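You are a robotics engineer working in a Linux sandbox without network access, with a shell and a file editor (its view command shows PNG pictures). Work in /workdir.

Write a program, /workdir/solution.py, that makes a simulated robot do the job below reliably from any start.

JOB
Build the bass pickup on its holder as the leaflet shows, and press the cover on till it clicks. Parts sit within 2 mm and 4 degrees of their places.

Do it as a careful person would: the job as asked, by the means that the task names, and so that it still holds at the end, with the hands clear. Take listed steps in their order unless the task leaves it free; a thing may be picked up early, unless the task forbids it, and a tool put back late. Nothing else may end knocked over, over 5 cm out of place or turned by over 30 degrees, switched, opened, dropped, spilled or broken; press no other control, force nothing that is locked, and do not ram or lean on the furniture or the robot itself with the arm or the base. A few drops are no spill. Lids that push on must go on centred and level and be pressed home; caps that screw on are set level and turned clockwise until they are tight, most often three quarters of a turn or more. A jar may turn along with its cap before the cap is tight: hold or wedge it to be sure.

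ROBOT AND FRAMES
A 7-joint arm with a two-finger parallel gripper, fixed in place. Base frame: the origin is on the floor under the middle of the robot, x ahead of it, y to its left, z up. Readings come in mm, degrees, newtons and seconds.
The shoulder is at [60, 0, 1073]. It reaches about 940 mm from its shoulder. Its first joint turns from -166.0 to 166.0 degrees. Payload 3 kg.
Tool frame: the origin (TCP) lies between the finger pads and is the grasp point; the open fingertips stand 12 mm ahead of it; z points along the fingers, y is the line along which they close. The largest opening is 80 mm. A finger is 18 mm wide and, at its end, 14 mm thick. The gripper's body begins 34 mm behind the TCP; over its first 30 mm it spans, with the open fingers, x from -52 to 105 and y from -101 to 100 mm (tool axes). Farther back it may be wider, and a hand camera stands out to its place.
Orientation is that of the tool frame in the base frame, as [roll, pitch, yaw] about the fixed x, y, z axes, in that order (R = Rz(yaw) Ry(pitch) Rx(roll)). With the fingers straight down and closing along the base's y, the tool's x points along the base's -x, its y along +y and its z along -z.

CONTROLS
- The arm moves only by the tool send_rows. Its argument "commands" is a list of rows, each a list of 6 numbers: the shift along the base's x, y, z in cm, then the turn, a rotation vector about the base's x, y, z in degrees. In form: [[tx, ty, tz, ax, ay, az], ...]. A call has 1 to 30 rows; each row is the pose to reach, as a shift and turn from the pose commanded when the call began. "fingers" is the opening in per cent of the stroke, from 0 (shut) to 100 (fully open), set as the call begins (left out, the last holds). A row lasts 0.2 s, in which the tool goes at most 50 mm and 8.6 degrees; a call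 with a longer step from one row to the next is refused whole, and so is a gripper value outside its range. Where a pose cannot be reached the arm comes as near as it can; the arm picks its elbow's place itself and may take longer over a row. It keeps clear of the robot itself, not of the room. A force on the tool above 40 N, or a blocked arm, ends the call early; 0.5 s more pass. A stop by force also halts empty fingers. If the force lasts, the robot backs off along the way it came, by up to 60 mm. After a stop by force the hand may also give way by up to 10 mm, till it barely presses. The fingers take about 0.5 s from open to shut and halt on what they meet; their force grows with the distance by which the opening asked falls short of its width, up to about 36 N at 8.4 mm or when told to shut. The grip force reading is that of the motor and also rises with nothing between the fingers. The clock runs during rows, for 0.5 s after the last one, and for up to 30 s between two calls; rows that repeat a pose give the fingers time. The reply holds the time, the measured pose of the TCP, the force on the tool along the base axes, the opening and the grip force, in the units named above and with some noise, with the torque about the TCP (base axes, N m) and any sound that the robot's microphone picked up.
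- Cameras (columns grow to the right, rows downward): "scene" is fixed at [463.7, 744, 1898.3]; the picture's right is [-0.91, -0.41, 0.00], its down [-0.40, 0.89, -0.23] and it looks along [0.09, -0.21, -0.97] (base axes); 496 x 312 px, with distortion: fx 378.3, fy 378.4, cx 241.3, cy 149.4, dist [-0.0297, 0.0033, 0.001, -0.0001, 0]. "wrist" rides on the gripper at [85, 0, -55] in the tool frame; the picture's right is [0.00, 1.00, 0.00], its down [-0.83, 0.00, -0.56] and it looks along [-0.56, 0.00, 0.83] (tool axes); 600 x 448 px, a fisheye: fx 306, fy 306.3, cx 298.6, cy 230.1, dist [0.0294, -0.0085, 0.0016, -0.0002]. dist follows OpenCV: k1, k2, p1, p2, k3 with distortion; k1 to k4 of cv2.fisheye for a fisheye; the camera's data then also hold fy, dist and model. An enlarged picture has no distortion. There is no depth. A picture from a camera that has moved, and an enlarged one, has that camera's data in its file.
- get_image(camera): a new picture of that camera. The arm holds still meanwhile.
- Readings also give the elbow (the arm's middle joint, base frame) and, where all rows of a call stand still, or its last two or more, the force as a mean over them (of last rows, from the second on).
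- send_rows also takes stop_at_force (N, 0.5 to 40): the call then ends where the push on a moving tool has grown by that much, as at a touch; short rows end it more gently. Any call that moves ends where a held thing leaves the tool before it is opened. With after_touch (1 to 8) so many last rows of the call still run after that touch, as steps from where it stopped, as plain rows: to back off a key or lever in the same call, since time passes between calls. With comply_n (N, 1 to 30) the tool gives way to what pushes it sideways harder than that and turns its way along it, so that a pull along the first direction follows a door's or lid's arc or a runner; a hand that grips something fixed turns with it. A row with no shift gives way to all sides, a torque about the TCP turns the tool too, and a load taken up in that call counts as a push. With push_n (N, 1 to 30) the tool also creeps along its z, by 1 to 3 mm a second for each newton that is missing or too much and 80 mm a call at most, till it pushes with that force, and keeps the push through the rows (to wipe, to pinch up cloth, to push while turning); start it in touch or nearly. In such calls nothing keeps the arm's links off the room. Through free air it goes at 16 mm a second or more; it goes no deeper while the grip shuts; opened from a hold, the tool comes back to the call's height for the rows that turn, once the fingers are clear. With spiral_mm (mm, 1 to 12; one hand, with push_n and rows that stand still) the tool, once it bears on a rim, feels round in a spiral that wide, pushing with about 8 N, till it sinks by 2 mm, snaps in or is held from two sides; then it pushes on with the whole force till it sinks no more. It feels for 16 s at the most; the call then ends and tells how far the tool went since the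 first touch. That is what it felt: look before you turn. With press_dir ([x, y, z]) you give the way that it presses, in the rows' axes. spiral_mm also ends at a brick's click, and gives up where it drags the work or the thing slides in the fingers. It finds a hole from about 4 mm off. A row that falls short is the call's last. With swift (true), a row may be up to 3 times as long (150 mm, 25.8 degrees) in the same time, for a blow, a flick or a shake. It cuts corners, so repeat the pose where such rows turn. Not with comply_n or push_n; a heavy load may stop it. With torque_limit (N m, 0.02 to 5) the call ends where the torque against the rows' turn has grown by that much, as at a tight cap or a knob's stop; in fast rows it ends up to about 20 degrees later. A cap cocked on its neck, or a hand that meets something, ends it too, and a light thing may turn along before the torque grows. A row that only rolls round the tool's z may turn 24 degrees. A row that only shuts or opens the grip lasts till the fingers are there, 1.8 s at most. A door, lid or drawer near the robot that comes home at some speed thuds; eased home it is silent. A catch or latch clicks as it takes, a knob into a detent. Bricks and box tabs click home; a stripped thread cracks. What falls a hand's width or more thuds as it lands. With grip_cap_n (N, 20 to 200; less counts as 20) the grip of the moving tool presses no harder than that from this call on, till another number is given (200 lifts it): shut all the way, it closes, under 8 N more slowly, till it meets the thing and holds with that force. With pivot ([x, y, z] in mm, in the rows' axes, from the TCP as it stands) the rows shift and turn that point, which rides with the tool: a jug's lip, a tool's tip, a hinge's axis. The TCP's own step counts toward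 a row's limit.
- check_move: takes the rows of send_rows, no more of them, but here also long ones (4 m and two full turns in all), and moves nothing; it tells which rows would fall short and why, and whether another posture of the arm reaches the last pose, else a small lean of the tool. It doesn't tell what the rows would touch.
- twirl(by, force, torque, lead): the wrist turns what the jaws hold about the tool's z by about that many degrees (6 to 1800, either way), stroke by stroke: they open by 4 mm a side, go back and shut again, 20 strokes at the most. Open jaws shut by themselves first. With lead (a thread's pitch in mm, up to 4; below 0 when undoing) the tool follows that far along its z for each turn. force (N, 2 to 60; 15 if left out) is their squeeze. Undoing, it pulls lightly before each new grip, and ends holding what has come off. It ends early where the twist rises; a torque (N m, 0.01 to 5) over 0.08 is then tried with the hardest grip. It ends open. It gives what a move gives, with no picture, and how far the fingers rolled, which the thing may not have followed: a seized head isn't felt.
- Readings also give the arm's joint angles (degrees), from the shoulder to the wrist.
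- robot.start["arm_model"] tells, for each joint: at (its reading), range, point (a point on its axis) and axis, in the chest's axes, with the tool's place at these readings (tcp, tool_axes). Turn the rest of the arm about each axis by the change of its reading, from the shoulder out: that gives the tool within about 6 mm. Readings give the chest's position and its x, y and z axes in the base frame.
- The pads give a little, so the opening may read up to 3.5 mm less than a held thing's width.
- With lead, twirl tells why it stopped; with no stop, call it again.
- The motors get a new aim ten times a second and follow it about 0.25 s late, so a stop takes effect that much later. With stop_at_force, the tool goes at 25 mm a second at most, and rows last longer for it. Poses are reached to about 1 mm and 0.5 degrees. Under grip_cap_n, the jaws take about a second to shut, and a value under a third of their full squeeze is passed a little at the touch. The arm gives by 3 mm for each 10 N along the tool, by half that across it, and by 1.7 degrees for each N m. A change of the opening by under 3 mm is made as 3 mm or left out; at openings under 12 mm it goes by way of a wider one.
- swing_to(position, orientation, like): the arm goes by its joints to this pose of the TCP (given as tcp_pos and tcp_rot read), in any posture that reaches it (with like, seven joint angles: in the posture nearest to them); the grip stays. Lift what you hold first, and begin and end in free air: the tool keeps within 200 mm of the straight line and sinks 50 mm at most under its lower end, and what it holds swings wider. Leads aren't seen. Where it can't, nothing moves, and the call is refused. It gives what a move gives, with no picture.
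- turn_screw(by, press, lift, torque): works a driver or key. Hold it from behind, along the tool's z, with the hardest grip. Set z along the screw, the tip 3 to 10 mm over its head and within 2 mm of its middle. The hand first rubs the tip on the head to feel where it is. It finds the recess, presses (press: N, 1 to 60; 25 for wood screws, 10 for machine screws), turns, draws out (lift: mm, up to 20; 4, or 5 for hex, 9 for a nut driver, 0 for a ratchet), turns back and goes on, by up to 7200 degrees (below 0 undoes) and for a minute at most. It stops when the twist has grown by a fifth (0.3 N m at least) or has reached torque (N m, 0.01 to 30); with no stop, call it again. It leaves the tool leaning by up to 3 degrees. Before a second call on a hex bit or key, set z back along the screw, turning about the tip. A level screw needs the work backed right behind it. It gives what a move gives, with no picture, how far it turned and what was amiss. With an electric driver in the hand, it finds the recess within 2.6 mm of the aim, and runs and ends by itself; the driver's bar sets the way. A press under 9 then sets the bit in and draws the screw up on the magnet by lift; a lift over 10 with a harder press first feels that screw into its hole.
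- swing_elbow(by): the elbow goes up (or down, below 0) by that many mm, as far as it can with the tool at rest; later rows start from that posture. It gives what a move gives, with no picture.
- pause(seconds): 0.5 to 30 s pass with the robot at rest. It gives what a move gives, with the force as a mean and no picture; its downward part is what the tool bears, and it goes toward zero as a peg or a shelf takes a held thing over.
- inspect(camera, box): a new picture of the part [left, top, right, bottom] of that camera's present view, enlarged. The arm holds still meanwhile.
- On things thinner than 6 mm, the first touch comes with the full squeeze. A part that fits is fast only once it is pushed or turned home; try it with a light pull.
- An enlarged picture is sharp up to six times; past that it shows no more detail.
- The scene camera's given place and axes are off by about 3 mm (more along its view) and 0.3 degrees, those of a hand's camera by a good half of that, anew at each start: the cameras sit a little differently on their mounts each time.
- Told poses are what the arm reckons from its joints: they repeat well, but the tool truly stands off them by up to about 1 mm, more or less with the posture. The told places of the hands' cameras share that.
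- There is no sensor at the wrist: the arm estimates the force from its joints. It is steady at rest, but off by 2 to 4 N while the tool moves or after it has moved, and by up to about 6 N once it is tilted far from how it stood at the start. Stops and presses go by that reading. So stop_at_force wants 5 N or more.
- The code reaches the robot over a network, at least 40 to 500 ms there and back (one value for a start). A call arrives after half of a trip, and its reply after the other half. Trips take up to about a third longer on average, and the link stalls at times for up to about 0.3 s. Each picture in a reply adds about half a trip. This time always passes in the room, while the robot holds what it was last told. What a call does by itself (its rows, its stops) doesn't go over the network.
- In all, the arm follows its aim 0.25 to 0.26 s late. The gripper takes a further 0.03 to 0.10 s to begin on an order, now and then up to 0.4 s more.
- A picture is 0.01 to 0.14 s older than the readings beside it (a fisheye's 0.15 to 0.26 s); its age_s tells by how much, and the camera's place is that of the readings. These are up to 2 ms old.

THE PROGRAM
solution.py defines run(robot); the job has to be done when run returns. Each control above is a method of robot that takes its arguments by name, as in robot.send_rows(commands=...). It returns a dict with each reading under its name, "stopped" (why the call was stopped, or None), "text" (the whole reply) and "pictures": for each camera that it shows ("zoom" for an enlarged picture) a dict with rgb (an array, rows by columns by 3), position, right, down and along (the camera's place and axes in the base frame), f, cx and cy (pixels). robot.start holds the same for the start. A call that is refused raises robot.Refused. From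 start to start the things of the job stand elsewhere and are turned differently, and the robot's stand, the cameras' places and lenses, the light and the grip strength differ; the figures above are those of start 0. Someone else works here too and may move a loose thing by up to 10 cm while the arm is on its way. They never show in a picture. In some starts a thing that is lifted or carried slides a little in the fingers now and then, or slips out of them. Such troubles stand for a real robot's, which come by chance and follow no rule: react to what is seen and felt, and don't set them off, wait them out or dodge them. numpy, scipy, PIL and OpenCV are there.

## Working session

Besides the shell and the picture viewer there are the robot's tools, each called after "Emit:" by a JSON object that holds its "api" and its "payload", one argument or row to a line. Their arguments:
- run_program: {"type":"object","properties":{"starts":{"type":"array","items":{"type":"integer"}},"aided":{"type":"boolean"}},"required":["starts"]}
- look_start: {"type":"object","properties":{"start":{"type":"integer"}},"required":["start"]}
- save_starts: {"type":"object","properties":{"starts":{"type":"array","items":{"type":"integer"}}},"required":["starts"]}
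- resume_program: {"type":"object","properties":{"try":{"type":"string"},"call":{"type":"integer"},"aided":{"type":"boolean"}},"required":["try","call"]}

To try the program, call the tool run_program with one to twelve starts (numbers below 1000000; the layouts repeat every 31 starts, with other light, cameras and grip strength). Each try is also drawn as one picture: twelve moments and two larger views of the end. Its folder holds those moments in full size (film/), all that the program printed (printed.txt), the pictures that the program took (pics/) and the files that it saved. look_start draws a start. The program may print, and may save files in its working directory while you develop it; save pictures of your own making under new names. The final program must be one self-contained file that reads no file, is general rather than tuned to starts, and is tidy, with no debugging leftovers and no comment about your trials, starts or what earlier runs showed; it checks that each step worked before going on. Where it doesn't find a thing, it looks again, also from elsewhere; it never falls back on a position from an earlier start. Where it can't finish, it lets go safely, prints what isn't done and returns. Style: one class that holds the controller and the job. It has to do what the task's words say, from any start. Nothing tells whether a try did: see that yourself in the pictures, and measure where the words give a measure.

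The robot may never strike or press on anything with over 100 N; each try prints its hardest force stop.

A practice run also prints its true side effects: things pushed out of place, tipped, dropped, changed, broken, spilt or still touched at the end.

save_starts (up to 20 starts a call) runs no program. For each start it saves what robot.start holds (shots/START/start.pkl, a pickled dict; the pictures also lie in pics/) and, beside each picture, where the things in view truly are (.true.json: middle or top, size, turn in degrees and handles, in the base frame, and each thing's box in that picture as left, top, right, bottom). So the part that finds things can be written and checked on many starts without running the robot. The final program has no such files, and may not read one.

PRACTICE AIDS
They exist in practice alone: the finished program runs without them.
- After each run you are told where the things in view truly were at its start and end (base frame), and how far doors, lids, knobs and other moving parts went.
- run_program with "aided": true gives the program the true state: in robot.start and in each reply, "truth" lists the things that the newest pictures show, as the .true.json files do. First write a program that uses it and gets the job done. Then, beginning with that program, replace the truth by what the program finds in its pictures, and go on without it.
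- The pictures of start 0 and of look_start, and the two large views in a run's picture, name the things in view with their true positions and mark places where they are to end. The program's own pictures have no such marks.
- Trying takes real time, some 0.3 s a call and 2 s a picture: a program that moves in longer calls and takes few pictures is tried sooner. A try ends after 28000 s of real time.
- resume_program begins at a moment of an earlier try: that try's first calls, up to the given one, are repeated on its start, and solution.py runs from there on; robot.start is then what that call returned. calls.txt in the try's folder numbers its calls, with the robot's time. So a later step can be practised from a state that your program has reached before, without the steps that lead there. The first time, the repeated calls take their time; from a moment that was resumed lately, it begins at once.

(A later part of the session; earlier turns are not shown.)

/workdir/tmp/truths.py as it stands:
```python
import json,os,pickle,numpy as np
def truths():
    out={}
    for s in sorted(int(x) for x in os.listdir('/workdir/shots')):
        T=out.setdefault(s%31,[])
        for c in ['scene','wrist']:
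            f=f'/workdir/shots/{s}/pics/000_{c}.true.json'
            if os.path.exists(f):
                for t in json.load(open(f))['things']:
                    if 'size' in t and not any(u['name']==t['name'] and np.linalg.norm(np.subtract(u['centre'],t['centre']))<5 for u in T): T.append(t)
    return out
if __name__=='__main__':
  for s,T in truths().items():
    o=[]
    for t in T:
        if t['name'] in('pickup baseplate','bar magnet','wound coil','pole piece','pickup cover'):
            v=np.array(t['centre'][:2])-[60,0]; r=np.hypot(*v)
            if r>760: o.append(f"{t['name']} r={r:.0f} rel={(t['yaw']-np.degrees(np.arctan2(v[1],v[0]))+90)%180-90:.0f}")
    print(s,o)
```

```bash
cd /workdir && cat src/c_vision.py src/d_arm.py
```

```text
# ---------------------------------------------------------------- vision

def make_view(rgb, T, f, centre, covers=()):
    """A pinhole picture; covers are things that hid parts of it."""
    opponent = np.float32([[0.33, 1.1, 0.55], [0.34, -1.1, 0.55], [0.33, 0, -1.1]])
    image = cv2.GaussianBlur(np.float32(rgb) @ opponent, (0, 0), 0.7)
    return Record(rgb=rgb, image=image, T=T, f=f, centre=np.array(centre), covers=list(covers))


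def camera_pose(picture):
    axes = np.transpose([picture["right"], picture["down"], picture["along"]])
    return pose(picture["position"], Rotation.from_matrix(axes).as_rotvec(degrees=True))


def project(view, points):
    local = (points - view.T[:3, 3]) @ view.T[:3, :3]
    return local[..., :2] / np.maximum(local[..., 2:], 1) * view.f + view.centre


def sample(image, pixels):
    return cv2.remap(image, np.float32(pixels), None, cv2.INTER_LINEAR, borderMode=cv2.BORDER_REPLICATE)


def inside(view, pixels, margin):
    return ((pixels > margin) & (pixels < np.array(view.rgb.shape[1::-1]) - 1 - margin)).all(-1)


def hidden(points, eye, form, shrink):
    """Which points the shape's blocks hide from the eye, all in the shape's frame."""
    rays = (eye - points + 1e-9)[:, None]
    mid = (form.middles - points[:, None]) / rays
    half = np.maximum(form.halves - shrink, 0) / abs(rays)
    enter, leave = (mid - half).max(2), (mid + half).min(2)
    return ((enter < leave) & (leave > 0) & (enter < 1)).any(1)


def unhidden(view, points, covers=()):
    seen = inside(view, project(view, points), 4)
    for thing in [*view.covers, *covers]:
        back = inv(thing.T)
        seen[seen] = ~hidden(apply(back, points[seen]), apply(back, view.T[:3, 3]), thing.shape, -0.5)
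    return seen


def edges_facing(form, T, eye):
    """Places and directions of the edge points that the shape at T shows to the eye."""
    eye, edges = apply(inv(T), eye), [form.edges]
    for x, y, bottom, top, radius in form.rods:
        front = unit((eye - (x, y, 0)) * (1, 1, 0))
        for side in np.outer(SIDES, np.cross(UP, front) * radius):
            edges.append(line(side + (x, y, bottom), side + (x, y, top), front, front, 1.2))
    places, along, normal, other = np.hsplit(np.vstack(edges), 4)
    rays = unit(eye - places)
    facing = np.sort([(normal * rays).sum(1), (other * rays).sum(1)], 0)
    blunt = abs((normal * other).sum(1) - 0.8) < 0.15
    shown = np.where(blunt, facing[0] * facing[1] < 0, facing[1] > 0.08)
    shown &= (abs((along * rays).sum(1)) < 0.97) & ~hidden(places + rays * 0.3, eye, form, 0.35)
    return apply(T, places[shown]), along[shown] @ T[:3, :3].T


def outline(form, T, view, covers=()):
    places, along = edges_facing(form, T, view.T[:3, 3])
    seen = unhidden(view, places, covers)
    return places[seen], along[seen]


def edges_near(view, places, along, reach):
    """For each edge point: the direction across it, offsets of picture edges, their strength, px/mm."""
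    pixels = project(view, places)
    tangent = unit(project(view, places + along * 0.1) - pixels)
    across = unit(np.cross(along, places - view.T[:3, 3]))
    normal = tangent[:, ::-1] * (1, -1)
    scale = ((project(view, places + across * 0.1) - pixels) * normal).sum(1) * 10
    normal, scale = normal * np.sign(scale)[:, None], abs(scale)
    span = max(reach * np.median(scale), 2)
    step = max(0.5, span / 12)
    steps = np.arange(-np.ceil(span / step) - 2, np.ceil(span / step) + 3) * step
    taps = np.arange(-2, 3) * np.clip(np.median(scale) * 0.3, 0.7, 2)
    probes = pixels[:, None] + normal[:, None] * steps[:, None]
    profile = np.mean([sample(view.image, probes + tangent[:, None] * tap) for tap in taps], 0)
    slope = norm(profile[:, 2:] - profile[:, :-2], axis=2) / (2 * step)
    before, peak, after = slope[:, :-2], slope[:, 1:-1], slope[:, 2:]
    shift = np.clip(0.5 * (before - after) / np.minimum(before - 2 * peak + after, -1e-6), -0.5, 0.5)
    strength = np.where((peak >= before) & (peak > after), peak ** 2 / (peak ** 2 + 9), 0)
    return across, (steps[2:-2] + step * shift) / scale[:, None], strength, scale


def fit(form, T, views, reaches, spread, covers=(), expected=None, frame=np.eye(4)):
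    """Fits the shape's edges to the views. Returns the pose and the share of edges that agree.

    reaches: how far from the edges each round searches; spread: how far the pose may
    lie from the expected one, as shifts and turns along the frame's axes.
    """
    expected = T if expected is None else expected
    axes = np.kron(np.eye(2), frame[:3, :3]) / spread
    stiffness = axes @ axes.T
    for reach in reaches:
        found = []
        for view in views:
            places, along = outline(form, T, view, covers)
            if len(places) > 5:
                across, offsets, strength, scale = edges_near(view, places, along, reach)
                levers = np.c_[across, np.radians(np.cross(places - T[:3, 3], across))]
                found.append((levers, offsets, strength, scale))
        if not found:
            return T, 0.0
        step, pull = np.zeros(6), stiffness @ step_between(T, expected)
        for softness in (0.6, 0.45, 0.3, 0.25):
            matrix, vector, agreement = stiffness, pull, []
            for levers, offsets, strength, scale in found:
                width = np.maximum(reach * softness, 0.6 / scale)
                weights = strength / (1 + ((offsets - (levers @ step)[:, None]) / width[:, None]) ** 2) ** 2
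                best = np.arange(len(weights)), weights.argmax(1)
                agreement.append(weights[best])
                weighted = levers.T * (0.1 * weights[best] / width ** 2)
                matrix, vector = matrix + weighted @ levers, vector + weighted @ offsets[best]
            step = np.linalg.solve(matrix, vector)
        T = nudged(T, step)
    return T, float(np.concatenate(agreement).mean())


def bird_view(views, frame, half_x, half_y, grain):
    """Joins views from one place, the widest first, into one that looks straight down on frame."""
    xs, ys = np.arange(-half_x, half_x, grain), np.arange(half_y, -half_y, -grain)
    ground = apply(frame, np.dstack([*np.meshgrid(xs, ys), np.zeros((len(ys), len(xs)))]))
    picture = None
    for view in views:
        pixels = project(view, ground)
        tile = sample(np.float32(view.rgb), pixels)
        border = np.minimum(pixels, np.array(view.rgb.shape[1::-1]) - 1 - pixels).min(2)
        if picture is None:
            picture = tile
        elif (border > 0).any():
            gain = np.median(((picture[..., 2] + 1) / (tile[..., 2] + 1))[border > 0])
            blend = np.float32(np.clip(border / 12, 0, 1))[..., None]
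            picture += blend * (tile * gain - picture)
    eye = apply(inv(frame), views[0].T[:3, 3])
    centre = (eye[0] + half_x) / grain, (half_y - eye[1]) / grain
    return make_view(picture, frame @ pose(eye, (180, 0, 0)), eye[2] / grain, centre, views[0].covers)


def edge_field(view, blur):
    """Edge density, whatever the contrast, as cosine and sine of twice the edges' angle."""
    dx, dy = (cv2.Sobel(view.image, -1, *order, scale=1 / 8) for order in ((1, 0), (0, 1)))
    xx, yy, xy = (dx * dx).sum(2), (dy * dy).sum(2), (dx * dy).sum(2)
    level = cv2.GaussianBlur(xx + yy, (0, 0), 2) + 6
    field = np.dstack([yy - xx, -2 * xy]) / level[..., None]
    return cv2.GaussianBlur(field, (0, 0), blur) * blur / 2


def propose(form, stance, view, grain, turns, count):
    """Where in a bird view the shape, posed as stance over the bench, matches best."""
    height = view.T[2, 3] - BENCH
    stride = grain * view.f / height
    field = edge_field(view, 0.8 * stride)
    rows, columns = (np.array(field.shape[:2]) / stride).astype(int)
    places, along = edges_facing(form, stance, UP * 1e4)
    places, along = (a[::max(1, len(a) // 80)] for a in (places, along))
    pad = int(norm(places[:, :2], axis=1).max() / grain) + 2
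    grid = np.dstack(np.meshgrid(np.arange(-pad, columns + pad), np.arange(-pad, rows + pad))) * stride
    levels, bins = np.round(places[:, 2] / 2) * 2, np.radians(np.arange(16) * 22.5)
    layers = {}
    for z in set(levels):
        pixels = view.centre + (grid - view.centre) * height / (height - z)
        layer = cv2.remap(field, np.float32(pixels), None, cv2.INTER_LINEAR)
        layers[z] = [np.clip(layer @ np.float32([np.cos(a), np.sin(a)]), -0.2, 0.6) for a in bins]
    best, best_turn = np.full((rows, columns), -1e3, np.float32), np.zeros((rows, columns))
    for turn in turns:
        to_picture = view.T[:3, :2].T @ pose(turn=UP * turn)[:3, :3]
        shifts = np.round(places[:, :2] @ to_picture[:, :2].T / grain).astype(int) + pad
        kinds = np.round(heading(to_picture @ along.T) / 11.25).astype(int) % 16
        score = np.zeros_like(best)
        for (u, v), kind, z in zip(shifts, kinds, levels):
            score += layers[z][kind][v:v + rows, u:u + columns]
        best_turn[score > best] = turn
        best = np.maximum(best, score)
    found = []
    for _ in range(count):
        v, u = np.unravel_index(best.argmax(), best.shape)
        place = apply(view.T, np.r_[(np.array([u, v]) * stride - view.centre) / view.f, 1] * height)
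        found.append((pose(place, UP * best_turn[v, u]) @ stance, best[v, u] / len(places)))
        cv2.circle(best, (int(u), int(v)), max(4, pad // 4), -1e3, -1)
    return found


def match(form, poses, view, blur):
    """How well the edges of a flat shape match the view at each of many poses."""
    field, scores = edge_field(view, blur), []
    for some in np.array_split(np.float32(poses), len(poses) // 2000 + 1):
        turned = some[:, :3, :3].transpose(0, 2, 1)
        places = form.edges[:, :3] @ turned + some[:, None, :3, 3]
        pixels = project(view, places)
        x, y = unit(project(view, places + form.edges[:, 3:6] @ turned) - pixels).transpose(2, 0, 1)
        c, s = sample(field, pixels).transpose(2, 0, 1)
        agreement = np.clip(c * (x * x - y * y) + s * 2 * x * y, -0.2, 0.6)
        scores.append((agreement * inside(view, pixels, 2)).mean(1))
    return np.concatenate(scores)


def tones(view):
    """Maps from 0 to 1 of how much greyer and how much darker than the bench each pixel is."""
    colour = np.log(cv2.GaussianBlur(np.float32(view.rgb), (0, 0), 1.2) + 8)
    bright = colour[::4, ::4][colour[::4, ::4].mean(2) > np.median(colour[::4, ::4].mean(2))]
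    colour -= np.median(bright, 0)
    grey = np.clip((colour[..., 2] - colour[..., 0]) / 0.14, 0, 1)
    return grey, np.clip((-colour.mean(2) - 0.4) / 0.3, 0, 1)


def contrast(form, T, view, tone):
    """How much more of the tone lies just within the shape's outline than round it."""
    places, along = edges_facing(form, T, T[:3, 3] + UP * 1e4)
    out = unit(np.cross(UP, along))
    out *= np.sign(((places - middle(form, T)) * out).sum(1))[:, None]
    within, around = sample(tone, project(view, np.array([places - 2.5 * out, places + 6 * out])))
    return within.mean() - around.mean()


# ---------------------------------------------------------------- room and arm

def thing(form, T, **more):
    return Record(shape=form, T=T, **more)


def distance(points, body):
    """Signed distance of each point from the body's blocks."""
    beyond = abs(apply(inv(body.T), points)[..., None, :] - body.shape.middles) - body.shape.halves
    return (norm(np.maximum(beyond, 0), axis=-1) + np.minimum(beyond.max(-1), 0)).min(-1)


def gap(body, others, enough=12.0):
    """The least distance of the body from the others, told up to enough."""
    least = enough
    for other in others:
        if norm(body.T[:3, 3] - other.T[:3, 3]) > norm(body.shape.size) + norm(other.shape.size) + enough:
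            continue
        for a, b in ((body, other), (other, body)):
            points = apply(a.T, a.shape.edges[:, :3])
            near = (abs(apply(inv(b.T), points)) < b.shape.size + enough).all(1)
            if near.any():
                least = min(least, distance(points[near], b).min())
    return least


def lowest(body):
    return apply(body.T, body.shape.edges[:, :3])[:, 2].min()


def arm_model(start):
    """Joint axes, and balls (link, centre, radius) that enclose the arm, at the model's own posture."""
    told, chest = start["arm_model"], np.array(start["chest position"])
    points, axes = chest + told["point"], unit(np.array(told["axis"]))
    tool = pose(chest + told["tcp"])
    tool[:3, :3] = Rotation.from_matrix(np.transpose(told["tool_axes"])).as_matrix()
    shoulder, elbow, wrist, flange = points[[1, 3, 4, 6]]
    out = unit(flange - wrist - axes[6] * ((flange - wrist) @ axes[6]))
    balls = [(2, shoulder + axes[2] * d, 58) for d in (130, 175, 220)]
    balls += [(2, elbow + axes[3] * d, 55) for d in (-58, -20, 20, 58)]
    balls += [(2, (elbow + shoulder + axes[2] * 240) / 2 - axes[3] * 30, 55),
              (3, (elbow + wrist - axes[4] * 310) / 2 + axes[3] * 30, 55)]
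    balls += [(4, wrist - axes[4] * back + axes[5] * aside, radius) for back, aside, radius in (
        (300, 0, 57), (260, 0, 56), (220, 10, 53), (185, 45, 43), (150, 70, 35), (115, 78, 35),
        (80, 82, 37), (45, 82, 42), (0, 80, 50), (0, 35, 52), (0, -5, 52))]
    balls += [(5, wrist + out * ahead + axes[6] * down, 47)
              for ahead, down in ((44, 0), (88, -35), (88, 5), (88, 45))]
    balls += [(6, apply(tool, np.array([0, y, -128])), 46) for y in (-40, 0, 40)]
    links, centres, radii = map(np.array, zip(*balls))
    return Record(at=np.array(told["at"]), limits=np.array(told["range"]), points=points, axes=axes,
                  tool=tool, links=links, centres=np.c_[centres, np.ones(len(balls))], radii=radii)


def link_frames(arm, postures):
    """For each posture, how each of the seven links has moved from the model's posture."""
    T, frames = np.eye(4), []
    for angles, point, axis in zip((np.atleast_2d(postures) - arm.at).T, arm.points, arm.axes):
        joint = np.tile(np.eye(4), (len(angles), 1, 1))
        joint[:, :3, :3] = Rotation.from_rotvec(np.outer(angles, axis), degrees=True).as_matrix()
        joint[:, :3, 3] = point - joint[:, :3, :3] @ point
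        T = T @ joint
        frames.append(T)
    return np.stack(frames, 1)


def tool_poses(arm, postures):
    return link_frames(arm, postures)[:, 6] @ arm.tool


def arm_gap(arm, postures, bodies):
    centres = np.einsum("nkij,kj->nki", link_frames(arm, postures)[:, arm.links, :3], arm.centres)
    distances = [centres[..., 2] - BENCH] + [distance(centres, body) for body in bodies]
    return (np.min(distances, 0) - arm.radii).min(1)


def follow(arm, postures, goals, keep_swivel=False):
    """The postures in which the arm comes from the given ones to the tool poses, and which hold."""
    postures, goals = np.array(postures, float), np.asarray(goals)
    for _ in range(20):
        frames = link_frames(arm, postures)
        tools = frames[:, 6] @ arm.tool
        turns = Rotation.from_matrix(goals[:, :3, :3] @ tools[:, :3, :3].transpose(0, 2, 1)).as_rotvec()
        errors = np.c_[(goals - tools)[:, :3, 3] / 300, turns]
        if abs(errors).max() < 1e-4:
            break
        axes = np.einsum("nkij,kj->nki", frames[..., :3, :3], arm.axes)
        points = np.einsum("nkij,kj->nki", frames[..., :3, :3], arm.points) + frames[..., :3, 3]
        effects = np.concatenate([np.cross(axes, tools[:, None, :3, 3] - points) / 300, axes], 2)
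        effects[:, 2] *= not keep_swivel
        damping = np.eye(6) * (1e-4 + 0.05 * (errors ** 2).sum(1))[:, None, None]
        pulls = np.linalg.solve(effects.transpose(0, 2, 1) @ effects + damping, errors[..., None])
        steps = (effects @ pulls)[..., 0]
        postures += np.degrees(steps / np.maximum(1, 2 * abs(steps).max(1, keepdims=True)))
        postures[:, 3] = np.maximum(postures[:, 3], 30)
    if keep_swivel:
        centre = arm.limits[6].mean()
        postures[:, 6] = (postures[:, 6] - centre + 180) % 360 - 180 + centre
    free = (postures > arm.limits[:, 0] + LIMIT_MARGIN) & (postures < arm.limits[:, 1] - LIMIT_MARGIN)
    return postures, free.all(1) & (norm(errors, axis=1) < 1e-3) & (postures[:, 3] > STRAIGHTEST_ELBOW)


def postures_for(arm, goals, swivel):
    """Elbow-up postures for the tool poses with the third joint at swivel, and which of them hold."""
    postures = np.add([0, 30, 0, 85, 0, 70, 0], np.outer(swivel, [-0.45, 0, 1, 0, -0.3, 0, 0]))
    postures[:, 0] += heading((goals[:, :3, 3] - arm.points[0]).T)
    postures[:, 6] = heading((goals[:, :3, :1] * tool_poses(arm, postures)[:, :3, :2]).sum(1).T)
    return follow(arm, postures, goals, keep_swivel=True)


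STRAIGHTEST_ELBOW = 40
LIMIT_MARGIN = np.array([6, 6, 6, 6, 8, 6, 14])
SWIVELS = np.array([0, -20, 20, -40, 40, -55, 55, -68, 68, -78, 78, -87, 87])
DOWN = pose(turn=(180, 0, 0))
```

```bash
cd /workdir && cat src/e_parts.py
```

```text
# ---------------------------------------------------------------- parts: finding, gripping, seating

def grip(width, offsets, tip, top, frame=np.eye(4)):
    """A way to hold a part: the pads close along frame's y, and overlap it from tip to top."""
    return Record(width=width, offsets=offsets, tip=tip, top=top, frame=frame)


def spins(step, flip=False):
    turns = [pose(turn=UP * angle) for angle in range(0, 360, step)]
    return turns + [pose(UP * flip, AHEAD * 180) @ T for T in turns if flip]


QUARTER = pose(turn=UP * 90)
MAGNET_ON_EDGE = pose((0, 3, 6.25), AHEAD * 90)
POLE_LYING = pose((-9.5, 0, 4.76), LEFT * 90)

# base: what the part is set on; seats: its places there; entry: how far over its seat it first
# touches; drop: how far over its seat it is let go; searches: stance, grain, turn step, count.
KINDS = {
    PLATE.name: Record(
        base=HOLDER, seats=[(0, 0, 22)], entry=8, drop=0, alike=spins(180),
        grips=[grip(16.9, (-21.8, 21.8), 2.6, 6.1)],
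        searches=[(pose(UP * 10), 1.5, 4, 3)], least=0.27),
    MAGNET.name: Record(
        base=PLATE, seats=[(0, 0, 2)], entry=4.5, drop=0, alike=spins(180, 6),
        grips=[grip(12.5, (0, -5, 5, -14, 14, -23, 23), 0.8, 6), grip(64, (0,), 0.8, 6, QUARTER),
               grip(64, (0, -4, 4), 2, 12.5, inv(MAGNET_ON_EDGE) @ QUARTER),
               grip(6, (0, -20, 20), 3, 12.5, inv(MAGNET_ON_EDGE))],
        searches=[(pose(UP * 8), 1.2, 5, 20), (raised(MAGNET_ON_EDGE, 2), 1.2, 5, 20)], least=0.14),
    COIL.name: Record(
        base=PLATE, seats=[(0, 0, 8)], entry=8.5, drop=0, alike=spins(180, 13.8),
        grips=[grip(25, (0, -12, 12, -24, 24), 0.8, 13.8)],
        searches=[(pose(), 1.2, 4, 4)], least=0.28),
    POLE.name: Record(
        base=COIL, seats=[(x, 0, 0) for x in POLE_PLACES], entry=14, drop=4, alike=spins(15, 19.05),
        grips=[grip(9.5, (0, -3, 3, -6, 6), 10.8, 18.4), grip(9.5, (0, 5, 10), 0.8, 6, inv(POLE_LYING))],
        searches=[(pose(), 0.7, 180, 60), (POLE_LYING, 1, 12, 150)], least=0.1),
    COVER.name: Record(
        base=COIL, seats=[(0, 0, -6)], entry=20.5, drop=0, alike=spins(180),
        grips=[grip(30.8, (0, -12, 12, -24, 24), 9, 22.8)],
        searches=[(pose(), 1.2, 4, 4)], least=0.4),
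}
PAD = np.array([(x, 0, z) for x in np.linspace(-8.8, 8.8, 12) for z in np.linspace(-6, 12, 12)])
PITCHES = (0, 10, -10, 20, -20, 28, -28, 35, 41, 46, 52)


def grasp_pose(way, offset, pitch):
    """The tool's pose in the part's frame."""
    lean = DOWN @ pose(turn=LEFT * pitch)
    pad = apply(lean, PAD)
    lift = way.tip - pad[:, 2].min()
    return way.frame @ pose((offset - pad[pad[:, 2] + lift < way.top, 0].mean(), 0, lift)) @ lean


def hand(T, opening, stroke=0):
    return [thing(fingers_shape(round(opening * 2) / 2, stroke), T), thing(PALM, T), thing(CAMERA, T)]


def room_for(bodies, others):
    """The least distance of the bodies from the others and from the bench."""
    return min(min(gap(body, others), lowest(body) - BENCH) for body in bodies)


def rolled_level(T):
    """A round part's pose, turned about its axis so that its y is level."""
    return T @ pose(turn=UP * heading(T[2, :2])) if 45 < tilt(T) < 135 else T


def slid(T, eye, rise):
    """T moved along the line of sight from the eye, so that it comes higher by rise."""
    ray = eye - T[:3, 3]
    return pose(ray * rise / ray[2]) @ T


def settled(part, others):
    """The lowest pose along the line of sight at which the part is clear of the others."""
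    for height in (0, 3, 6, 9, 14, 17, 22):
        T = slid(part.T, part.eye, BENCH + height - lowest(part))
        if gap(thing(part.shape, T), others) > -1.6:
            return T
    return part.T


def find_parts(view, wanted, known, decoys):
    """The best matches in a bird view for the wanted shapes, clear of the known things."""
    grey, dark = tones(view)
    found = []
    for form in (PLATE, COVER, COIL, MAGNET, POLE):
        count, kind, candidates = sum(one is form for one in wanted), KINDS[form.name], []
        if not count:
            continue
        parts = [other for other in known + found if other.shape.name in KINDS]
        tone = grey * dark if form is MAGNET else grey * (1 - dark)
        for other in parts if form is POLE else ():
            corners = project(view, apply(other.T, other.shape.edges[:, :3]))
            cv2.fillConvexPoly(tone, cv2.convexHull(np.int32(corners)), 0)
        for stance, grain, step, tries in kind.searches:
            for T, score in propose(form, stance, view, grain, range(0, 180, step), tries):
                if form is MAGNET or form is POLE:
                    score *= contrast(form, T, view, tone) + 0.2
                score *= 0.5 ** sum(norm((place - middle(form, T))[:2]) < 13 for place in decoys)
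                if score > kind.least and unhidden(view, middle(form, T)[None])[0]:
                    candidates.append(thing(form, T, score=score, eye=view.T[:3, 3]))
        for part in sorted(candidates, key=lambda part: -part.score):
            apart = [norm((middle(form, part.T) - middle(other.shape, other.T))[:2]) for other in parts]
            if count and min(apart, default=99) > 9:
                part.T = fit(form, part.T, [view], (2, 1.2), (3, 3, 0.5, 0.3, 0.3, 3))[0]
                found.append(part)
                parts.append(part)
                count -= 1
    found.sort(key=lambda part: -part.shape.size[2] * (part.shape is not PLATE))
    for k, part in enumerate(found):
        part.T = settled(part, known + found[:k])
    return found


def best_fit(form, starts, views, spread, covers=(), frame=np.eye(4)):
    """Fits the shape from each start, then tries round the best for a fit on the wrong edges."""
    def attempt(T, expected, reaches):
        T, score = fit(form, T, views, reaches, spread, covers, expected, frame)
        step = np.kron(np.eye(2), frame[:3, :3].T) @ step_between(expected, T) / spread
        return Record(T=T, score=score, merit=score - 0.004 * step @ step, expected=expected)

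    best = max((attempt(T, T, (3, 2, 1.2, 0.8, 0.5)) for T in starts), key=lambda result: result.merit)
    ahead = unit((best.T - views[-1].T)[:3, 3] * (1, 1, 0))
    shifts = [pose(ahead * a + UP * b) for a, b in product(np.arange(-3, 4) * 1.3, np.arange(-2, 3) * 1.6)]
    return max((attempt(shift @ best.T, best.expected, (1.2, 0.8, 0.5)) for shift in shifts),
               key=lambda result: result.merit)


def likelier(plain, odd):
    """The plain fit, unless the odd one is clearly better."""
    return odd if odd.score > plain.score + 0.05 else plain


def squared(T):
    """T turned the least way so that one of its axes is upright."""
    axis = abs(T[2, :3]).argmax()
    turn = Rotation.align_vectors([UP], [T[:3, axis] * np.sign(T[2, axis])])[0]
    return nudged(T, np.r_[0, 0, 0, turn.as_rotvec(degrees=True)])


def fit_resting(part, views, covers=(), rough=False):
    """Fits a part that lies level or leans; rough also tries other heights on its line of sight."""
    form, level = part.shape, thing(part.shape, squared(part.T))
    heights = BENCH + np.arange(0, 26, 4) - lowest(level) if rough else []
    starts = [level.T] + [slid(level.T, part.eye, rise) for rise in heights]
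    plain = best_fit(form, starts, views, (3, 3, 2.5, 0.3, 0.3, 5), covers)
    turns = [(0, 0, 0), (18, 0, 0), (-18, 0, 0), (0, 9, 0), (0, -9, 0)] @ levelled(part.T)[:3, :3].T
    leaning = [nudged(T, np.r_[0, 0, 0, turn]) for T in starts[1::2] + [plain.T] for turn in turns]
    return likelier(plain, best_fit(form, [part.T] + leaning, views, (3, 3, 3, 6, 6, 5), covers))


def fit_held(part, tool, view):
    """Fits a part between the pads, where it was last known to be or where it may have slid."""
    moved = [tool @ nudged(part.in_hand, np.array([x, 0, z, 0, turn, 0]))
             for x, z, turn in product((0, -4, 4), (0, 4), (0, -7, 7))]
    return likelier(best_fit(part.shape, moved[:1], [view], (0.7, 0.5, 0.7, 0.4, 0.6, 0.4), frame=tool),
                    best_fit(part.shape, moved, [view], (3, 0.5, 3, 0.6, 4, 0.6), frame=tool))
```

```bash
cd /workdir && cat src/f_job.py; cat tmp/wrap.py tmp/data.py tmp/show.py
```

```text
# ---------------------------------------------------------------- the job

HOVER = 55
CARRY_HEIGHT = BENCH + 58


class PickupBuilder:
    """Drives the arm and builds the pickup. A step that cannot be done raises RuntimeError."""

    def __init__(self, robot):
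        self.robot, self.arm = robot, arm_model(robot.start)
        self.note(robot.start)
        self.aim = self.tool
        self.lens = robot.start["pictures"]["wrist"]
        self.camera = inv(self.tool) @ camera_pose(self.lens)
        self.camera_error = np.eye(4)
        self.todo = [PLATE, MAGNET, COIL, POLE, POLE, POLE, POLE, COVER]
        self.fixtures, self.tall, self.built, self.loose, self.decoys = [], [], [], [], []
        self.held = None

    # -------------------------------------------------------- moving

    def note(self, reply):
        self.tool = pose(reply["tcp_pos"], Rotation.from_euler("xyz", reply["tcp_rot"], True).as_rotvec(True))
        self.joints, self.force = np.array(reply["joint angles"]), np.array(reply["force"])
        self.opening, self.reply = reply["grip_width"], reply

    def send(self, steps, **options):
        """Runs rows, given in mm and degrees from the present aim. False if they were stopped."""
        steps = np.array(steps, float)
        self.note(self.robot.send_rows(commands=(steps / (10, 10, 10, 1, 1, 1)).tolist(), **options))
        self.aim = self.tool if self.reply["stopped"] else nudged(self.aim, steps[-1])
        return not self.reply["stopped"]

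    def move(self, goal, pace=20, rest=0, **options):
        step = step_between(self.aim, goal)
        count = int(np.clip(np.ceil(max(norm(step[:3]) / pace, norm(step[3:]) / 6)), 1, 30 - rest))
        return self.send(np.outer(np.minimum(np.arange(1, count + rest + 1) / count, 1), step), **options)

    def move_exactly(self, goal):
        """Small steps are lost to the joints' friction, so each correction starts with a lift."""
        self.move(goal, rest=1)
        for _ in range(4):
            error = step_between(self.tool, goal)
            if norm(error[:2]) < 0.2:
                break
            self.send([error + (0, 0, 3, 0, 0, 0), error, error])

    def open_to(self, opening):
        self.send(np.zeros((2, 6)), fingers=float(np.clip(opening / 0.8, 0, 100)))

    def swing(self, posture, T):
        turn = Rotation.from_matrix(T[:3, :3]).as_euler("xyz", degrees=True)
        self.note(self.robot.swing_to(position=T[:3, 3].tolist(), orientation=turn.tolist(), like=posture.tolist()))
        self.aim = self.tool if self.reply["stopped"] else T
        return not self.reply["stopped"]

    def things(self, but=None):
        return [other for other in self.fixtures + self.built + self.loose if other is not but]

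    def bodies_at(self, T):
        carried = [thing(self.held.shape, T @ self.held.in_hand)] if self.held else []
        return hand(T, self.opening) + carried

    def route(self, goal):
        """Postures by which the arm swings to the goal posture without touching anything."""
        ends, others = np.array([self.joints, goal]), self.things()
        between = np.repeat(np.linspace(*ends, 3), 4, 0)
        lifted = [raised(T, rise) for T, rise in zip(tool_poses(self.arm, between), [25, 60, 120, 220] * 3)]
        vias, reached = follow(self.arm, between, lifted, keep_swivel=True)
        nodes = np.vstack([ends, vias[reached]])
        arm_room = min(20, arm_gap(self.arm, ends, self.tall).min() - 2)
        hand_room = min(8, *(room_for(self.bodies_at(T), others) - 1 for T in tool_poses(self.arm, ends)))

        def is_clear(a, b):
            postures = np.linspace(nodes[a], nodes[b], int(abs(nodes[a] - nodes[b]) @ (4, 4, 2, 3, 2, 2, 1) / 10) + 3)
            return arm_gap(self.arm, postures, self.tall).min() > arm_room and all(
                room_for(self.bodies_at(T), others) > hand_room for T in tool_poses(self.arm, postures))

        queue, done = [(0, [0])], set()
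        while queue:
            cost, path = heappop(queue)
            if path[-1] in done or len(path) > 1 and not is_clear(*path[-2:]):
                continue
            if path[-1] == 1:
                return nodes[path[1:]]
            done.add(path[-1])
            for k, node in enumerate(nodes):
                left = norm(node - nodes[path[-1]]) + norm(node - goal) - norm(nodes[path[-1]] - goal)
                heappush(queue, (cost + left + 15, path + [k]))
        raise RuntimeError("there is no clear way for the arm")

    def travel(self, posture, T):
        """Swings to the tool pose in the given posture. False if the arm was stopped on its way."""
        if abs(posture - self.joints).max() < 12 and norm(step_between(self.tool, T)[:3]) < 30:
            return self.move(T)
        vias = self.route(posture)[:-1]
        return all(self.swing(via, tool_poses(self.arm, via)[0]) for via in vias) and self.swing(posture, T)

    def reach(self, goals, rise):
        """For each tool pose, the best posture for coming down on it from rise above, and its cost."""
        goals, swivels = np.repeat(goals, len(SWIVELS), 0), np.tile(SWIVELS, len(goals))
        above, usable = postures_for(self.arm, raised(goals, rise), swivels)
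        room = arm_gap(self.arm, above, self.tall)
        usable &= room > 5
        if rise and usable.any():
            below, reached = follow(self.arm, above[usable], goals[usable])
            room[usable] = np.minimum(room[usable], arm_gap(self.arm, below, self.tall)) - 1e3 * ~reached
        costs = 25 / np.clip(room, 1, 50) + 0.004 * abs(swivels) + 0.002 * abs(above - self.joints).sum(1)
        costs = np.where(usable & (room > 5), costs, np.inf).reshape(-1, len(SWIVELS))
        return above.reshape(len(costs), -1, 7)[np.arange(len(costs)), costs.argmin(1)], costs.min(1)

    # -------------------------------------------------------- seeing

    def zoom(self, box):
        picture = self.robot.inspect(camera="wrist", box=[int(v) for v in box])["pictures"]["zoom"]
        return make_view(picture["rgb"], camera_pose(picture) @ self.camera_error, picture["f"],
                         (picture["cx"], picture["cy"]), hand(self.tool, self.opening)[:2] + self.tall)

    def look(self, points, margin=6):
        """An enlarged wrist picture that holds the points."""
        local = apply(inv(self.tool @ self.camera), points)
        angles = np.arctan2(norm(local[:, :2], axis=1), local[:, 2])[:, None]
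        radii = self.lens["f"] * angles * (1 + self.lens["dist"][0] * angles ** 2)
        pixels = (self.lens["cx"], self.lens["cy"]) + radii * unit(local[:, :2])
        size = np.array(self.lens["rgb"].shape[1::-1])
        low, high = np.clip([pixels.min(0), pixels.max(0)], 0, size)
        half = np.clip((high - low).max() / 2 + margin, 50, 170)
        centre = np.clip((low + high) / 2, half, size - half)
        return self.zoom([*(centre - half), *(centre + half)])

    def look_at(self, *things, margin=12):
        return self.look(np.vstack([apply(one.T, one.shape.edges[:, :3]) for one in things]), margin)

    def calibrate(self):
        """Finds how the wrist camera truly sits, from where it sees the open finger pads."""
        pads, views = pads_shape(self.opening), []
        for side in SIDES:
            views.append(self.look(apply(self.tool, np.array([[0, side * (self.opening / 2 + 4), 3]]))))
            views[-1].covers = []
        ray = unit(self.camera[:3, 3])
        starts = [self.tool @ pose(np.cross(ray, LEFT) * a + LEFT * b + ray * c)
                  for a, b, c in product((-2, 0, 2), (-2.5, 0, 2.5), (-2, 2))]
        T, score = max((fit(pads, T, views, (3, 2, 1.5, 1, 0.6), (3, 3, 3, 0.2, 0.2, 0.2), expected=self.tool)
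                        for T in starts), key=lambda result: result[1])
        if score > 0.45:
            self.camera_error = inv(views[0].T) @ self.tool @ inv(T) @ views[0].T
        return score > 0.45

    def overlook(self, eye, headings):
        """Brings the camera to eye, or as near as it can, looking down with the fingers out of view."""
        inward = unit((self.arm.points[0] - eye) * (1, 1, 0))
        for retreat in (0, 50, 100, 200):
            goals = np.array([pose(eye + inward * retreat, UP * angle) @ DOWN @ pose(turn=LEFT * 20)
                              @ pose(-self.camera[:3, 3]) for angle in headings])
            postures, costs = self.reach(goals, 0)
            if np.isfinite(costs.min()):
                self.travel(postures[costs.argmin()], goals[costs.argmin()])
                self.note(self.robot.pause(seconds=0.5))
                return
        raise RuntimeError("the camera cannot be brought over the bench")

    def find_fixtures(self):
        picture = self.robot.start["pictures"]["scene"]
        scene = make_view(picture["rgb"], camera_pose(picture), picture["f"], (picture["cx"], picture["cy"]))
        eye, along = scene.T[:3, 3], scene.T[:3, 2]
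        centre = eye + along * (BENCH - eye[2]) / along[2]
        self.move(raised(self.aim, max(0, BENCH + 410 - self.aim[2, 3])), pace=40, fingers=100)
        calibrated = False
        for shift in ((0, 0), (-150, 0), (0, 150), (0, -150), (150, 0)):
            self.overlook(centre + (*shift, 490), range(0, 360, 15))
            calibrated = calibrated or self.calibrate()
            view = self.zoom((110, 0, 490, 330))
            bird = bird_view([view], pose((*view.T[:2, 3], BENCH)), 450, 450, 1.4)
            found = [propose(form, pose(), bird, 2.5, range(0, 360, 3), 1)[0] for form in (HOLDER, BOARD)]
            holder, board = (thing(form, fit(form, T, [view], (6, 4, 3, 2), (8, 8, 0.5, 0.1, 0.1, 3))[0])
                             for form, (T, _) in zip((HOLDER, BOARD), found))
            shifts = np.array([pose((x, y, 0)) @ LEAN for x in range(-168, 169, 8) for y in range(100, 240, 5)])
            poses = np.concatenate([holder.T @ pose(turn=UP * (side + turn)) @ shifts
                                    for side in (0, 180) for turn in range(-10, 11, 2)])
            scores = match(LEAFLET, poses, view, 3) + match(LEAFLET, poses, scene, 2)
            if calibrated and found[0][1] > 0.38 and found[1][1] > 0.3 and scores.max() > 0.45:
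                T = fit(LEAFLET, poses[scores.argmax()], [view], (8, 6, 4, 3), (8, 8, 0.5, 0.1, 0.1, 2))[0]
                self.tall = [thing(LEAFLET, T)]
                self.fixtures = [holder, board, *self.tall]
                self.decoys = [apply(holder.T, LEFT * side * 47) for side in SIDES]
                return
        raise RuntimeError("the holder, the parts board and the leaflet were not all found")

    def work_area(self):
        """A frame on the bench amid the parts, with its x along the bench, away from the parts board."""
        holder, board = self.fixtures[0].T, self.fixtures[1].T
        return levelled(holder) @ pose(turn=UP * 180 * (apply(inv(holder), board[:3, 3])[0] > 0)) @ pose(AHEAD * 30)

    def survey(self, shift=(0, 0)):
        """Finds the loose parts anew, from above."""
        area = self.work_area()
        area[2, 3] = BENCH
        self.open_to(80)
        along = heading(area[:3, 0])
        self.overlook(apply(area, np.r_[shift, 450]), [along + side * 90 + k for side in SIDES for k in (-15, 0, 15)])
        tiles = [(0, 330), (-190, 120), (0, 120), (190, 120)]
        views = [self.look(apply(area, np.array([(x + s * half, t * 150, 0) for s in SIDES for t in SIDES])), 0)
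                 for x, half in tiles]
        bird = bird_view(views, area, 330, 180, 0.5)
        for fixture in self.fixtures[:1 if self.built else 0] or self.fixtures[:2]:
            fixture.T = fit(fixture.shape, fixture.T, [bird], (4, 2, 1.2), (4, 4, 0.3, 0.1, 0.1, 2))[0]
        self.loose = find_parts(bird, self.todo, self.fixtures + self.built, self.decoys)

    def locate(self, part, views, rough=False):
        """Fits a resting part to the views. Returns how well it agrees with them."""
        form, starts = part.shape, [part.T]
        if rough:
            level = levelled(part.T)[:3, :3] if form is not POLE else np.zeros((3, 3))
            tilts = np.unique(np.array([(0, 0, 0), (20, 0, 0), (-20, 0, 0), (0, 11, 0), (0, -11, 0)]) @ level.T, axis=0)
            starts += [nudged(slid(part.T, part.eye, height - lowest(part)), np.r_[0, 0, 0, turn])
                       for height in BENCH + np.arange(0, 26, 4) for turn in tilts]
        spread = (3, 3, 3, 8, 8, 5) if form is not POLE else (3, 3, 3, 1, 1, 6)
        T, score = best_fit(form, starts, views, spread)
        if score > SEEN:
            part.T, part.eye = rolled_level(T) if form is POLE else T, views[-1].T[:3, 3]
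        return score

    # -------------------------------------------------------- planning

    def seats(self, form):
        """The free places for a part of this shape, both ways round."""
        kind = KINDS[form.name]
        base = next(other for other in self.fixtures + self.built if other.shape is kind.base)
        taken = [other.T[:3, 3] for other in self.built if other.shape is form]
        return [base.T @ pose(seat) @ spin for seat in kind.seats for spin in spins(180)
                if all(norm(apply(base.T, np.array(seat)) - place) > 9 for place in taken)], base

    def picks(self, part):
        """The grasps that the hand and the arm can take, the best first."""
        kind, others, options = KINDS[part.shape.name], self.things(but=part), []
        for turn, way in product(kind.alike, kind.grips):
            T = part.T @ turn
            frame = T @ way.frame
            if tilt(frame) > 45 or part.shape is POLE and abs(frame[2, 1]) > 0.15:
                continue
            for offset, pitch in product(way.offsets, PITCHES):
                grasp = grasp_pose(way, offset, pitch)
                cost = 0.02 * abs(offset) + 0.03 * max(pitch, -2 * pitch) + 0.02 * tilt(frame)
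                options.append(Record(T=T, grasp=grasp, way=way, tool=T @ grasp, cost=cost))
        postures, costs = self.reach(np.array([pick.tool for pick in options]), HOVER) if options else ([], [])
        for pick, posture, cost in zip(options, postures, costs):
            pick.posture, pick.cost, pick.opening = posture, pick.cost + cost, None
        queue = [(pick.cost, k) for k, pick in enumerate(options) if pick.cost < np.inf]
        heapify(queue)
        while queue:
            pick = options[(k := heappop(queue)[1])]
            if pick.opening:
                yield pick
                continue
            lifted = raised(pick.tool, 2.5)
            room, stroke = max((room_for(hand(lifted, pick.way.width + stroke, stroke), others) + stroke / 10, stroke)
                               for stroke in (10, 5))
            room -= stroke / 10
            if room > 0.5:
                pick.opening, pick.cost = pick.way.width + stroke, pick.cost + 3 / min(room, 3) - stroke / 10
                heappush(queue, (pick.cost, k))

    def best_place(self, part, pick, targets, rise, drop=0):
        """The target that suits the grasp best, with the posture over it, or None."""
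        goals = np.array([raised(T, drop) @ pick.grasp for T in targets])
        rooms = np.array([room_for(hand(raised(T, 2), pick.way.width + 6, 6), self.things(but=part)) for T in goals])
        usable = np.flatnonzero((rooms > 0.5) & (goals[:, 2, 2] < -0.2))
        if len(usable):
            postures, costs = self.reach(goals[usable], rise)
            costs += 2 / np.minimum(rooms[usable], 2) + 0.002 * abs(postures - pick.posture).sum(1)
            if np.isfinite(costs.min()):
                return Record(T=targets[usable[costs.argmin()]], posture=postures[costs.argmin()], cost=costs.min())

    def plan(self, part):
        """A grasp with which the part can be taken and seated, or None."""
        kind, plans = KINDS[part.shape.name], []
        for pick in self.picks(part):
            if place := self.best_place(part, pick, self.seats(part.shape)[0], kind.entry + 20, kind.drop):
                plans.append((pick.cost + place.cost, len(plans), pick))
            if len(plans) == 4:
                break
        return min(plans)[2] if plans else None

    # -------------------------------------------------------- handling

    def approach(self, part):
        """Brings the open hand over the part and looks at it. Returns the grasp and the view."""
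        pick = self.plan(part)
        for _ in range(3):
            if pick is None:
                raise RuntimeError(f"the {part.shape.name} cannot be gripped")
            self.open_to(80)
            self.travel(pick.posture, raised(pick.tool, HOVER))
            view = self.look_at(part, margin=30)
            if self.locate(part, [view], rough=True) < SEEN:
                return None, view
            pick = self.plan(part)
            if pick and abs(pick.posture - self.joints).max() < 15:
                break
        return pick, view

    def take(self, part):
        """Grips the part and lifts it. Returns the grasp, or None if it has to be looked for again."""
        pick, view = self.approach(part)
        if pick is None:
            self.decoys.append(middle(part.shape, part.T))
            return None
        self.move(raised(pick.tool, 24), rest=1, fingers=min(100, (pick.opening + 20) / 0.8))
        part.T = pick.T
        if self.locate(part, [view, self.look_at(part)]) < SEEN:
            self.move(raised(self.aim, HOVER - 24))
            return None
        goal = part.T @ pick.grasp
        self.move(raised(goal, 20), fingers=pick.opening / 0.8, rest=1)
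        self.move(goal, pace=3, stop_at_force=6)
        if self.tool[2, 3] - goal[2, 3] < 2.5:
            self.send(np.zeros((1, 6)), fingers=0)
            if -4 < self.opening - pick.way.width < 2:
                self.loose.remove(part)
                self.held, part.in_hand = part, inv(self.tool) @ part.T
                self.move(raised(self.aim, 8), pace=4)
                return pick
        self.open_to(pick.opening)
        self.move(raised(self.aim, HOVER))
        return None

    def measure_held(self, views, others=()):
        """Finds anew how the part lies between the fingers. Returns how well it agrees."""
        part = self.held
        starts = [self.tool @ pose(shift, LEFT * turn) @ part.in_hand for turn in (0, -7, 7)
                  for shift in ((0, 0, 0), (-3, 0, 0), (3, 0, 0), (0, 0, 3))]
        T, score = best_fit(part.shape, starts, views, (3, 0.5, 2, 1.5, 5, 1.5), others, self.tool)
        if score > SEEN:
            part.T, part.in_hand = T, inv(self.tool) @ T
        return score

    def seat(self, pick):
        """Carries the held part to its seat and sets it in."""
        part, kind = self.held, KINDS[self.held.shape.name]
        targets, base = self.seats(part.shape)
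        place = self.best_place(part, pick, targets, kind.entry + 20, kind.drop)
        seat = inv(base.T) @ place.T
        self.move(raised(self.aim, max(HOVER - 8, CARRY_HEIGHT - lowest(self.bodies_at(self.aim)[-1]))))
        self.travel(place.posture, raised(place.T, kind.entry + 20) @ pick.grasp)
        for attempt in range(4):
            for height in (kind.entry + 20, kind.entry + 4):
                self.move(raised(base.T @ seat, height) @ inv(part.in_hand), rest=1)
                part.T = self.tool @ part.in_hand
                views = [self.look_at(part, thing(part.shape, base.T @ seat))]
                self.measure_held(views)
                above = [other for other in self.built if other is not base]
                base.T, score = best_fit(base.shape, [base.T], views, (1, 1, 0.7, 0.3, 0.3, 1), above + [part])
            goal = base.T @ seat @ inv(part.in_hand)
            self.move_exactly(raised(goal, kind.entry + 1.5))
            self.move(raised(self.aim, kind.drop - kind.entry - 2), pace=1.5, stop_at_force=6)
            left = self.tool[2, 3] - goal[2, 3] - kind.drop
            print("left", left, self.force, self.reply["text"].splitlines()[-1])
            if left < 1.5 or part.shape is COVER:
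                break
        if part.shape is COVER:
            for k in range(8):
                self.move(raised(self.aim, -2), pace=1, rest=1)
                print("press", self.tool[2, 3] - goal[2, 3], self.force, self.reply["text"].splitlines()[-2:])
                if self.force[2] > 28:
                    break
            self.move(self.tool)
        self.open_to(pick.way.width + 6)
        part.T, self.held = base.T @ seat, None
        self.move(raised(self.aim, 25), pace=8)
        self.move(raised(self.aim, 15), fingers=100, rest=2)
        self.built.append(part)
        self.locate(part, [self.look_at(part)])
        print("seated", step_between(base.T @ seat, part.T))

    def build(self):
        self.find_fixtures()
        self.survey()
        while self.todo:
            form = self.todo[0]
            for attempt in range(5):
                parts = [part for part in self.loose if part.shape is form]
                if parts and (pick := self.take(parts[0])):
                    self.seat(pick)
                    break
                self.survey()
            else:
                raise RuntimeError("no luck")
            self.todo.pop(0)


SEEN = 0.3


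def run(robot):
    PickupBuilder(robot).build()
# dev wrapper: loads src/*.py, logs calls and views
import sys,glob,pickle,time,os,traceback
def load_program():
    G={'__name__':'prog'}
    src=''.join(open(f).read() for f in sorted(glob.glob('/workdir/src/*.py')))
    open('program.py','w').write(src)
    exec(compile(src,'program.py','exec'),G); return G
def run(robot,hook=None):
    G=load_program(); np=G['np']; G['cv2'].setNumThreads(1); B=G['PickupBuilder']; np.set_printoptions(precision=2,suppress=True,linewidth=200)
    log=[]; views=[]; t0=time.time(); me=[]
    def P(T): return f"[{T[0,3]:.1f} {T[1,3]:.1f} {T[2,3]:.1f} h{G['heading'](T[:3,0]):.1f} t{G['tilt'](T):.1f}]"
    def say(*a): print(f"{me[0].reply['time_s']:.0f}" if me else '',*a,flush=True)
    def wrap(name,after):
        if not hasattr(B,name): return
        f=getattr(B,name)
        def g(self,*a,**k):
            me[:]=[self]; r=f(self,*a,**k); after(self,r,*a,**k); return r
        setattr(B,name,g)
    def zoomed(s,v,box):
        v.k=len(views); views.append(dict(rgb=v.rgb,T=v.T,f=v.f,centre=v.centre,tool=s.tool,opening=s.opening,time=s.reply['time_s']))
    wrap('zoom',zoomed)
    bf=G['best_fit']
    def best_fit(form,starts,vs,spread,covers=(),*a,**k):
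        c=time.process_time(); T,sc=bf(form,starts,vs,spread,covers,*a,**k); ks=[v.k for v in vs]
        log.append(dict(name=form.name,views=ks,T=T,score=sc,start=starts[0],starts=np.array(starts),spread=spread,covers=[(c_.shape.name,c_.T) for c_ in covers],args=a))
        say(f' fit#{len(log)-1} {form.name[:6]} v{ks} n{len(starts)} {sc:.2f} {P(T)} d',G['step_between'](starts[0],T),f'{time.process_time()-c:.1f}s'); return T,sc
    G['best_fit']=best_fit
    wrap('survey',lambda s,r,*a,**k: say('survey',' '.join(f"{p.shape.name[:5]}{P(p.T)}{p.score:.2f}" for p in s.loose)))
    wrap('find_fixtures',lambda s,r: say('fixtures',[P(p.T) for p in s.fixtures],s.camera_error[:3,3]))
    wrap('swing',lambda s,r,q,T: say('  swing',r,P(T),q.round(),'off',(s.joints-q).round()[[0,2]],'room',G['arm_gap'](s.arm,s.joints,s.tall).round(),s.reply['stopped'] or ''))
    def sent(s,r,steps,**k):
        snd=[l for l in s.reply['text'].splitlines() if 'sound' in l.lower() or 'heard' in l.lower()]
        if os.environ.get('LOUD') or LOUD or not r or snd: say('  send',len(steps),np.array(steps[-1],float),k,'err',G['step_between'](s.aim,s.tool),'z %.1f'%s.tool[2,3],'F',s.force,'w',s.opening,(s.reply['stopped'] or '')[:70],*snd)
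    wrap('send',sent)
    wrap('plan',lambda s,r,part,*a,**k: say('plan',part.shape.name,r and (P(r.tool),r.grasp[:3,3].round(1).tolist(),round(float(r.cost),2),r.opening,r.posture.round().tolist())))
    if hook: hook(G,B,wrap,say,P)
    try: G['run'](robot)
    except Exception: traceback.print_exc(file=sys.stdout)
    finally:
        pickle.dump(dict(log=log,views=views,fixtures=[(f.shape.name,f.T) for f in me[0].fixtures] if me else []),open('log.pkl','wb'))
        print(f'real {time.time()-t0:.0f}s cpu {time.process_time():.0f}s views {len(views)}')
LOUD=1
import sys,pickle,glob,json,time,os
sys.path.insert(0,'/workdir/tmp')
for f in sorted(glob.glob('/workdir/src/[a-f]_*.py')): exec(compile(open(f).read(),f,'exec'))
from truths import truths
NAMES={'pickup baseplate':'baseplate','bar magnet':'magnet','wound coil':'coil','pole piece':'pole piece','pickup cover':'cover','leaflet':'leaflet','pickup parts board':'parts board'}
def toview(z):
    T=np.eye(4); T[:3,:3]=Rotation.from_matrix(np.array([z['right'],z['down'],z['along']]).T).as_matrix(); T[:3,3]=z['position']
    return make_view(z['rgb'],T,z['f'],(z['cx'],z['cy']))
_T=truths()
def load(s):
    L=pickle.load(open(glob.glob(f'/workdir/runs/01[123]_start{s}/log.pkl')[0],'rb')); T=list(_T[s])
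    for l in L:
        for t in l[2]['truth'] or []:
            if 'size' in t and not any(u['name']==t['name'] and norm(np.subtract(u['centre'],t['centre']))<5 for u in T): T.append(t)
    return L,[dict(t,name=NAMES[t['name']]) for t in T if t['name'] in NAMES]
def draw(v,items,sc=1,im=None,col=(255,0,255),covers=()):
    if im is None: im=cv2.resize(np.clip(v.rgb,0,255).astype('u1')[:,:,::-1],None,fx=sc,fy=sc,interpolation=cv2.INTER_CUBIC if sc>1 else cv2.INTER_AREA)
    for m,T in items:
        P,D=outline(m,T,v,covers); uv=(project(v,P)+.5)*sc-.5
        for u in uv: cv2.circle(im,(int(u[0]*16),int(u[1]*16)),11,col,-1,cv2.LINE_AA,4)
    return im
def montage(ims,nc,out='/workdir/tmp/a.png'):
    H=max(i.shape[0] for i in ims);W=max(i.shape[1] for i in ims)
    ims=[cv2.copyMakeBorder(i,0,H-i.shape[0],0,W-i.shape[1],0) for i in ims]
    while len(ims)%nc: ims.append(ims[0]*0)
    cv2.imwrite(out,np.vstack([np.hstack(ims[i:i+nc]) for i in range(0,len(ims),nc)]))
# show.py run ncols scale fit... (vN = plain view)
from data import *
FORM={f.name:f for f in (PLATE,MAGNET,COIL,POLE,COVER,HOLDER,BOARD,LEAFLET)}
def loadrun(r):
    d=pickle.load(open(glob.glob(f'/workdir/runs/{r}/log.pkl')[0],'rb'))
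    def view(k):
        v=d['views'][k]; V=make_view(v['rgb'],v['T'],v['f'],v['centre'],hand(v['tool'],v['opening'])[:2]); V.tool=v['tool']; V.opening=v['opening']; return V
    return d,view
def label(im,t): cv2.putText(im,t,(5,20),0,.6,(0,0,255),2); return im
if __name__=='__main__':
    d,view=loadrun(sys.argv[1]); sc=float(sys.argv[3]); ims=[]
    for a in sys.argv[4:]:
        if a[0]=='v': ims.append(label(draw(view(int(a[1:])),[],sc),a)); continue
        im=None
        for n,col in zip(a.split('+'),[(255,0,255),(0,255,0),(255,255,0)]):
            f=d['log'][int(n)]; v=view(f['views'][-1])
            im=draw(v,[(FORM[f['name']],f['T'])],sc,im,col,[thing(FORM[n_],T) for n_,T in f['covers']])
        ims.append(label(im,a))
    montage(ims,int(sys.argv[2]))
```

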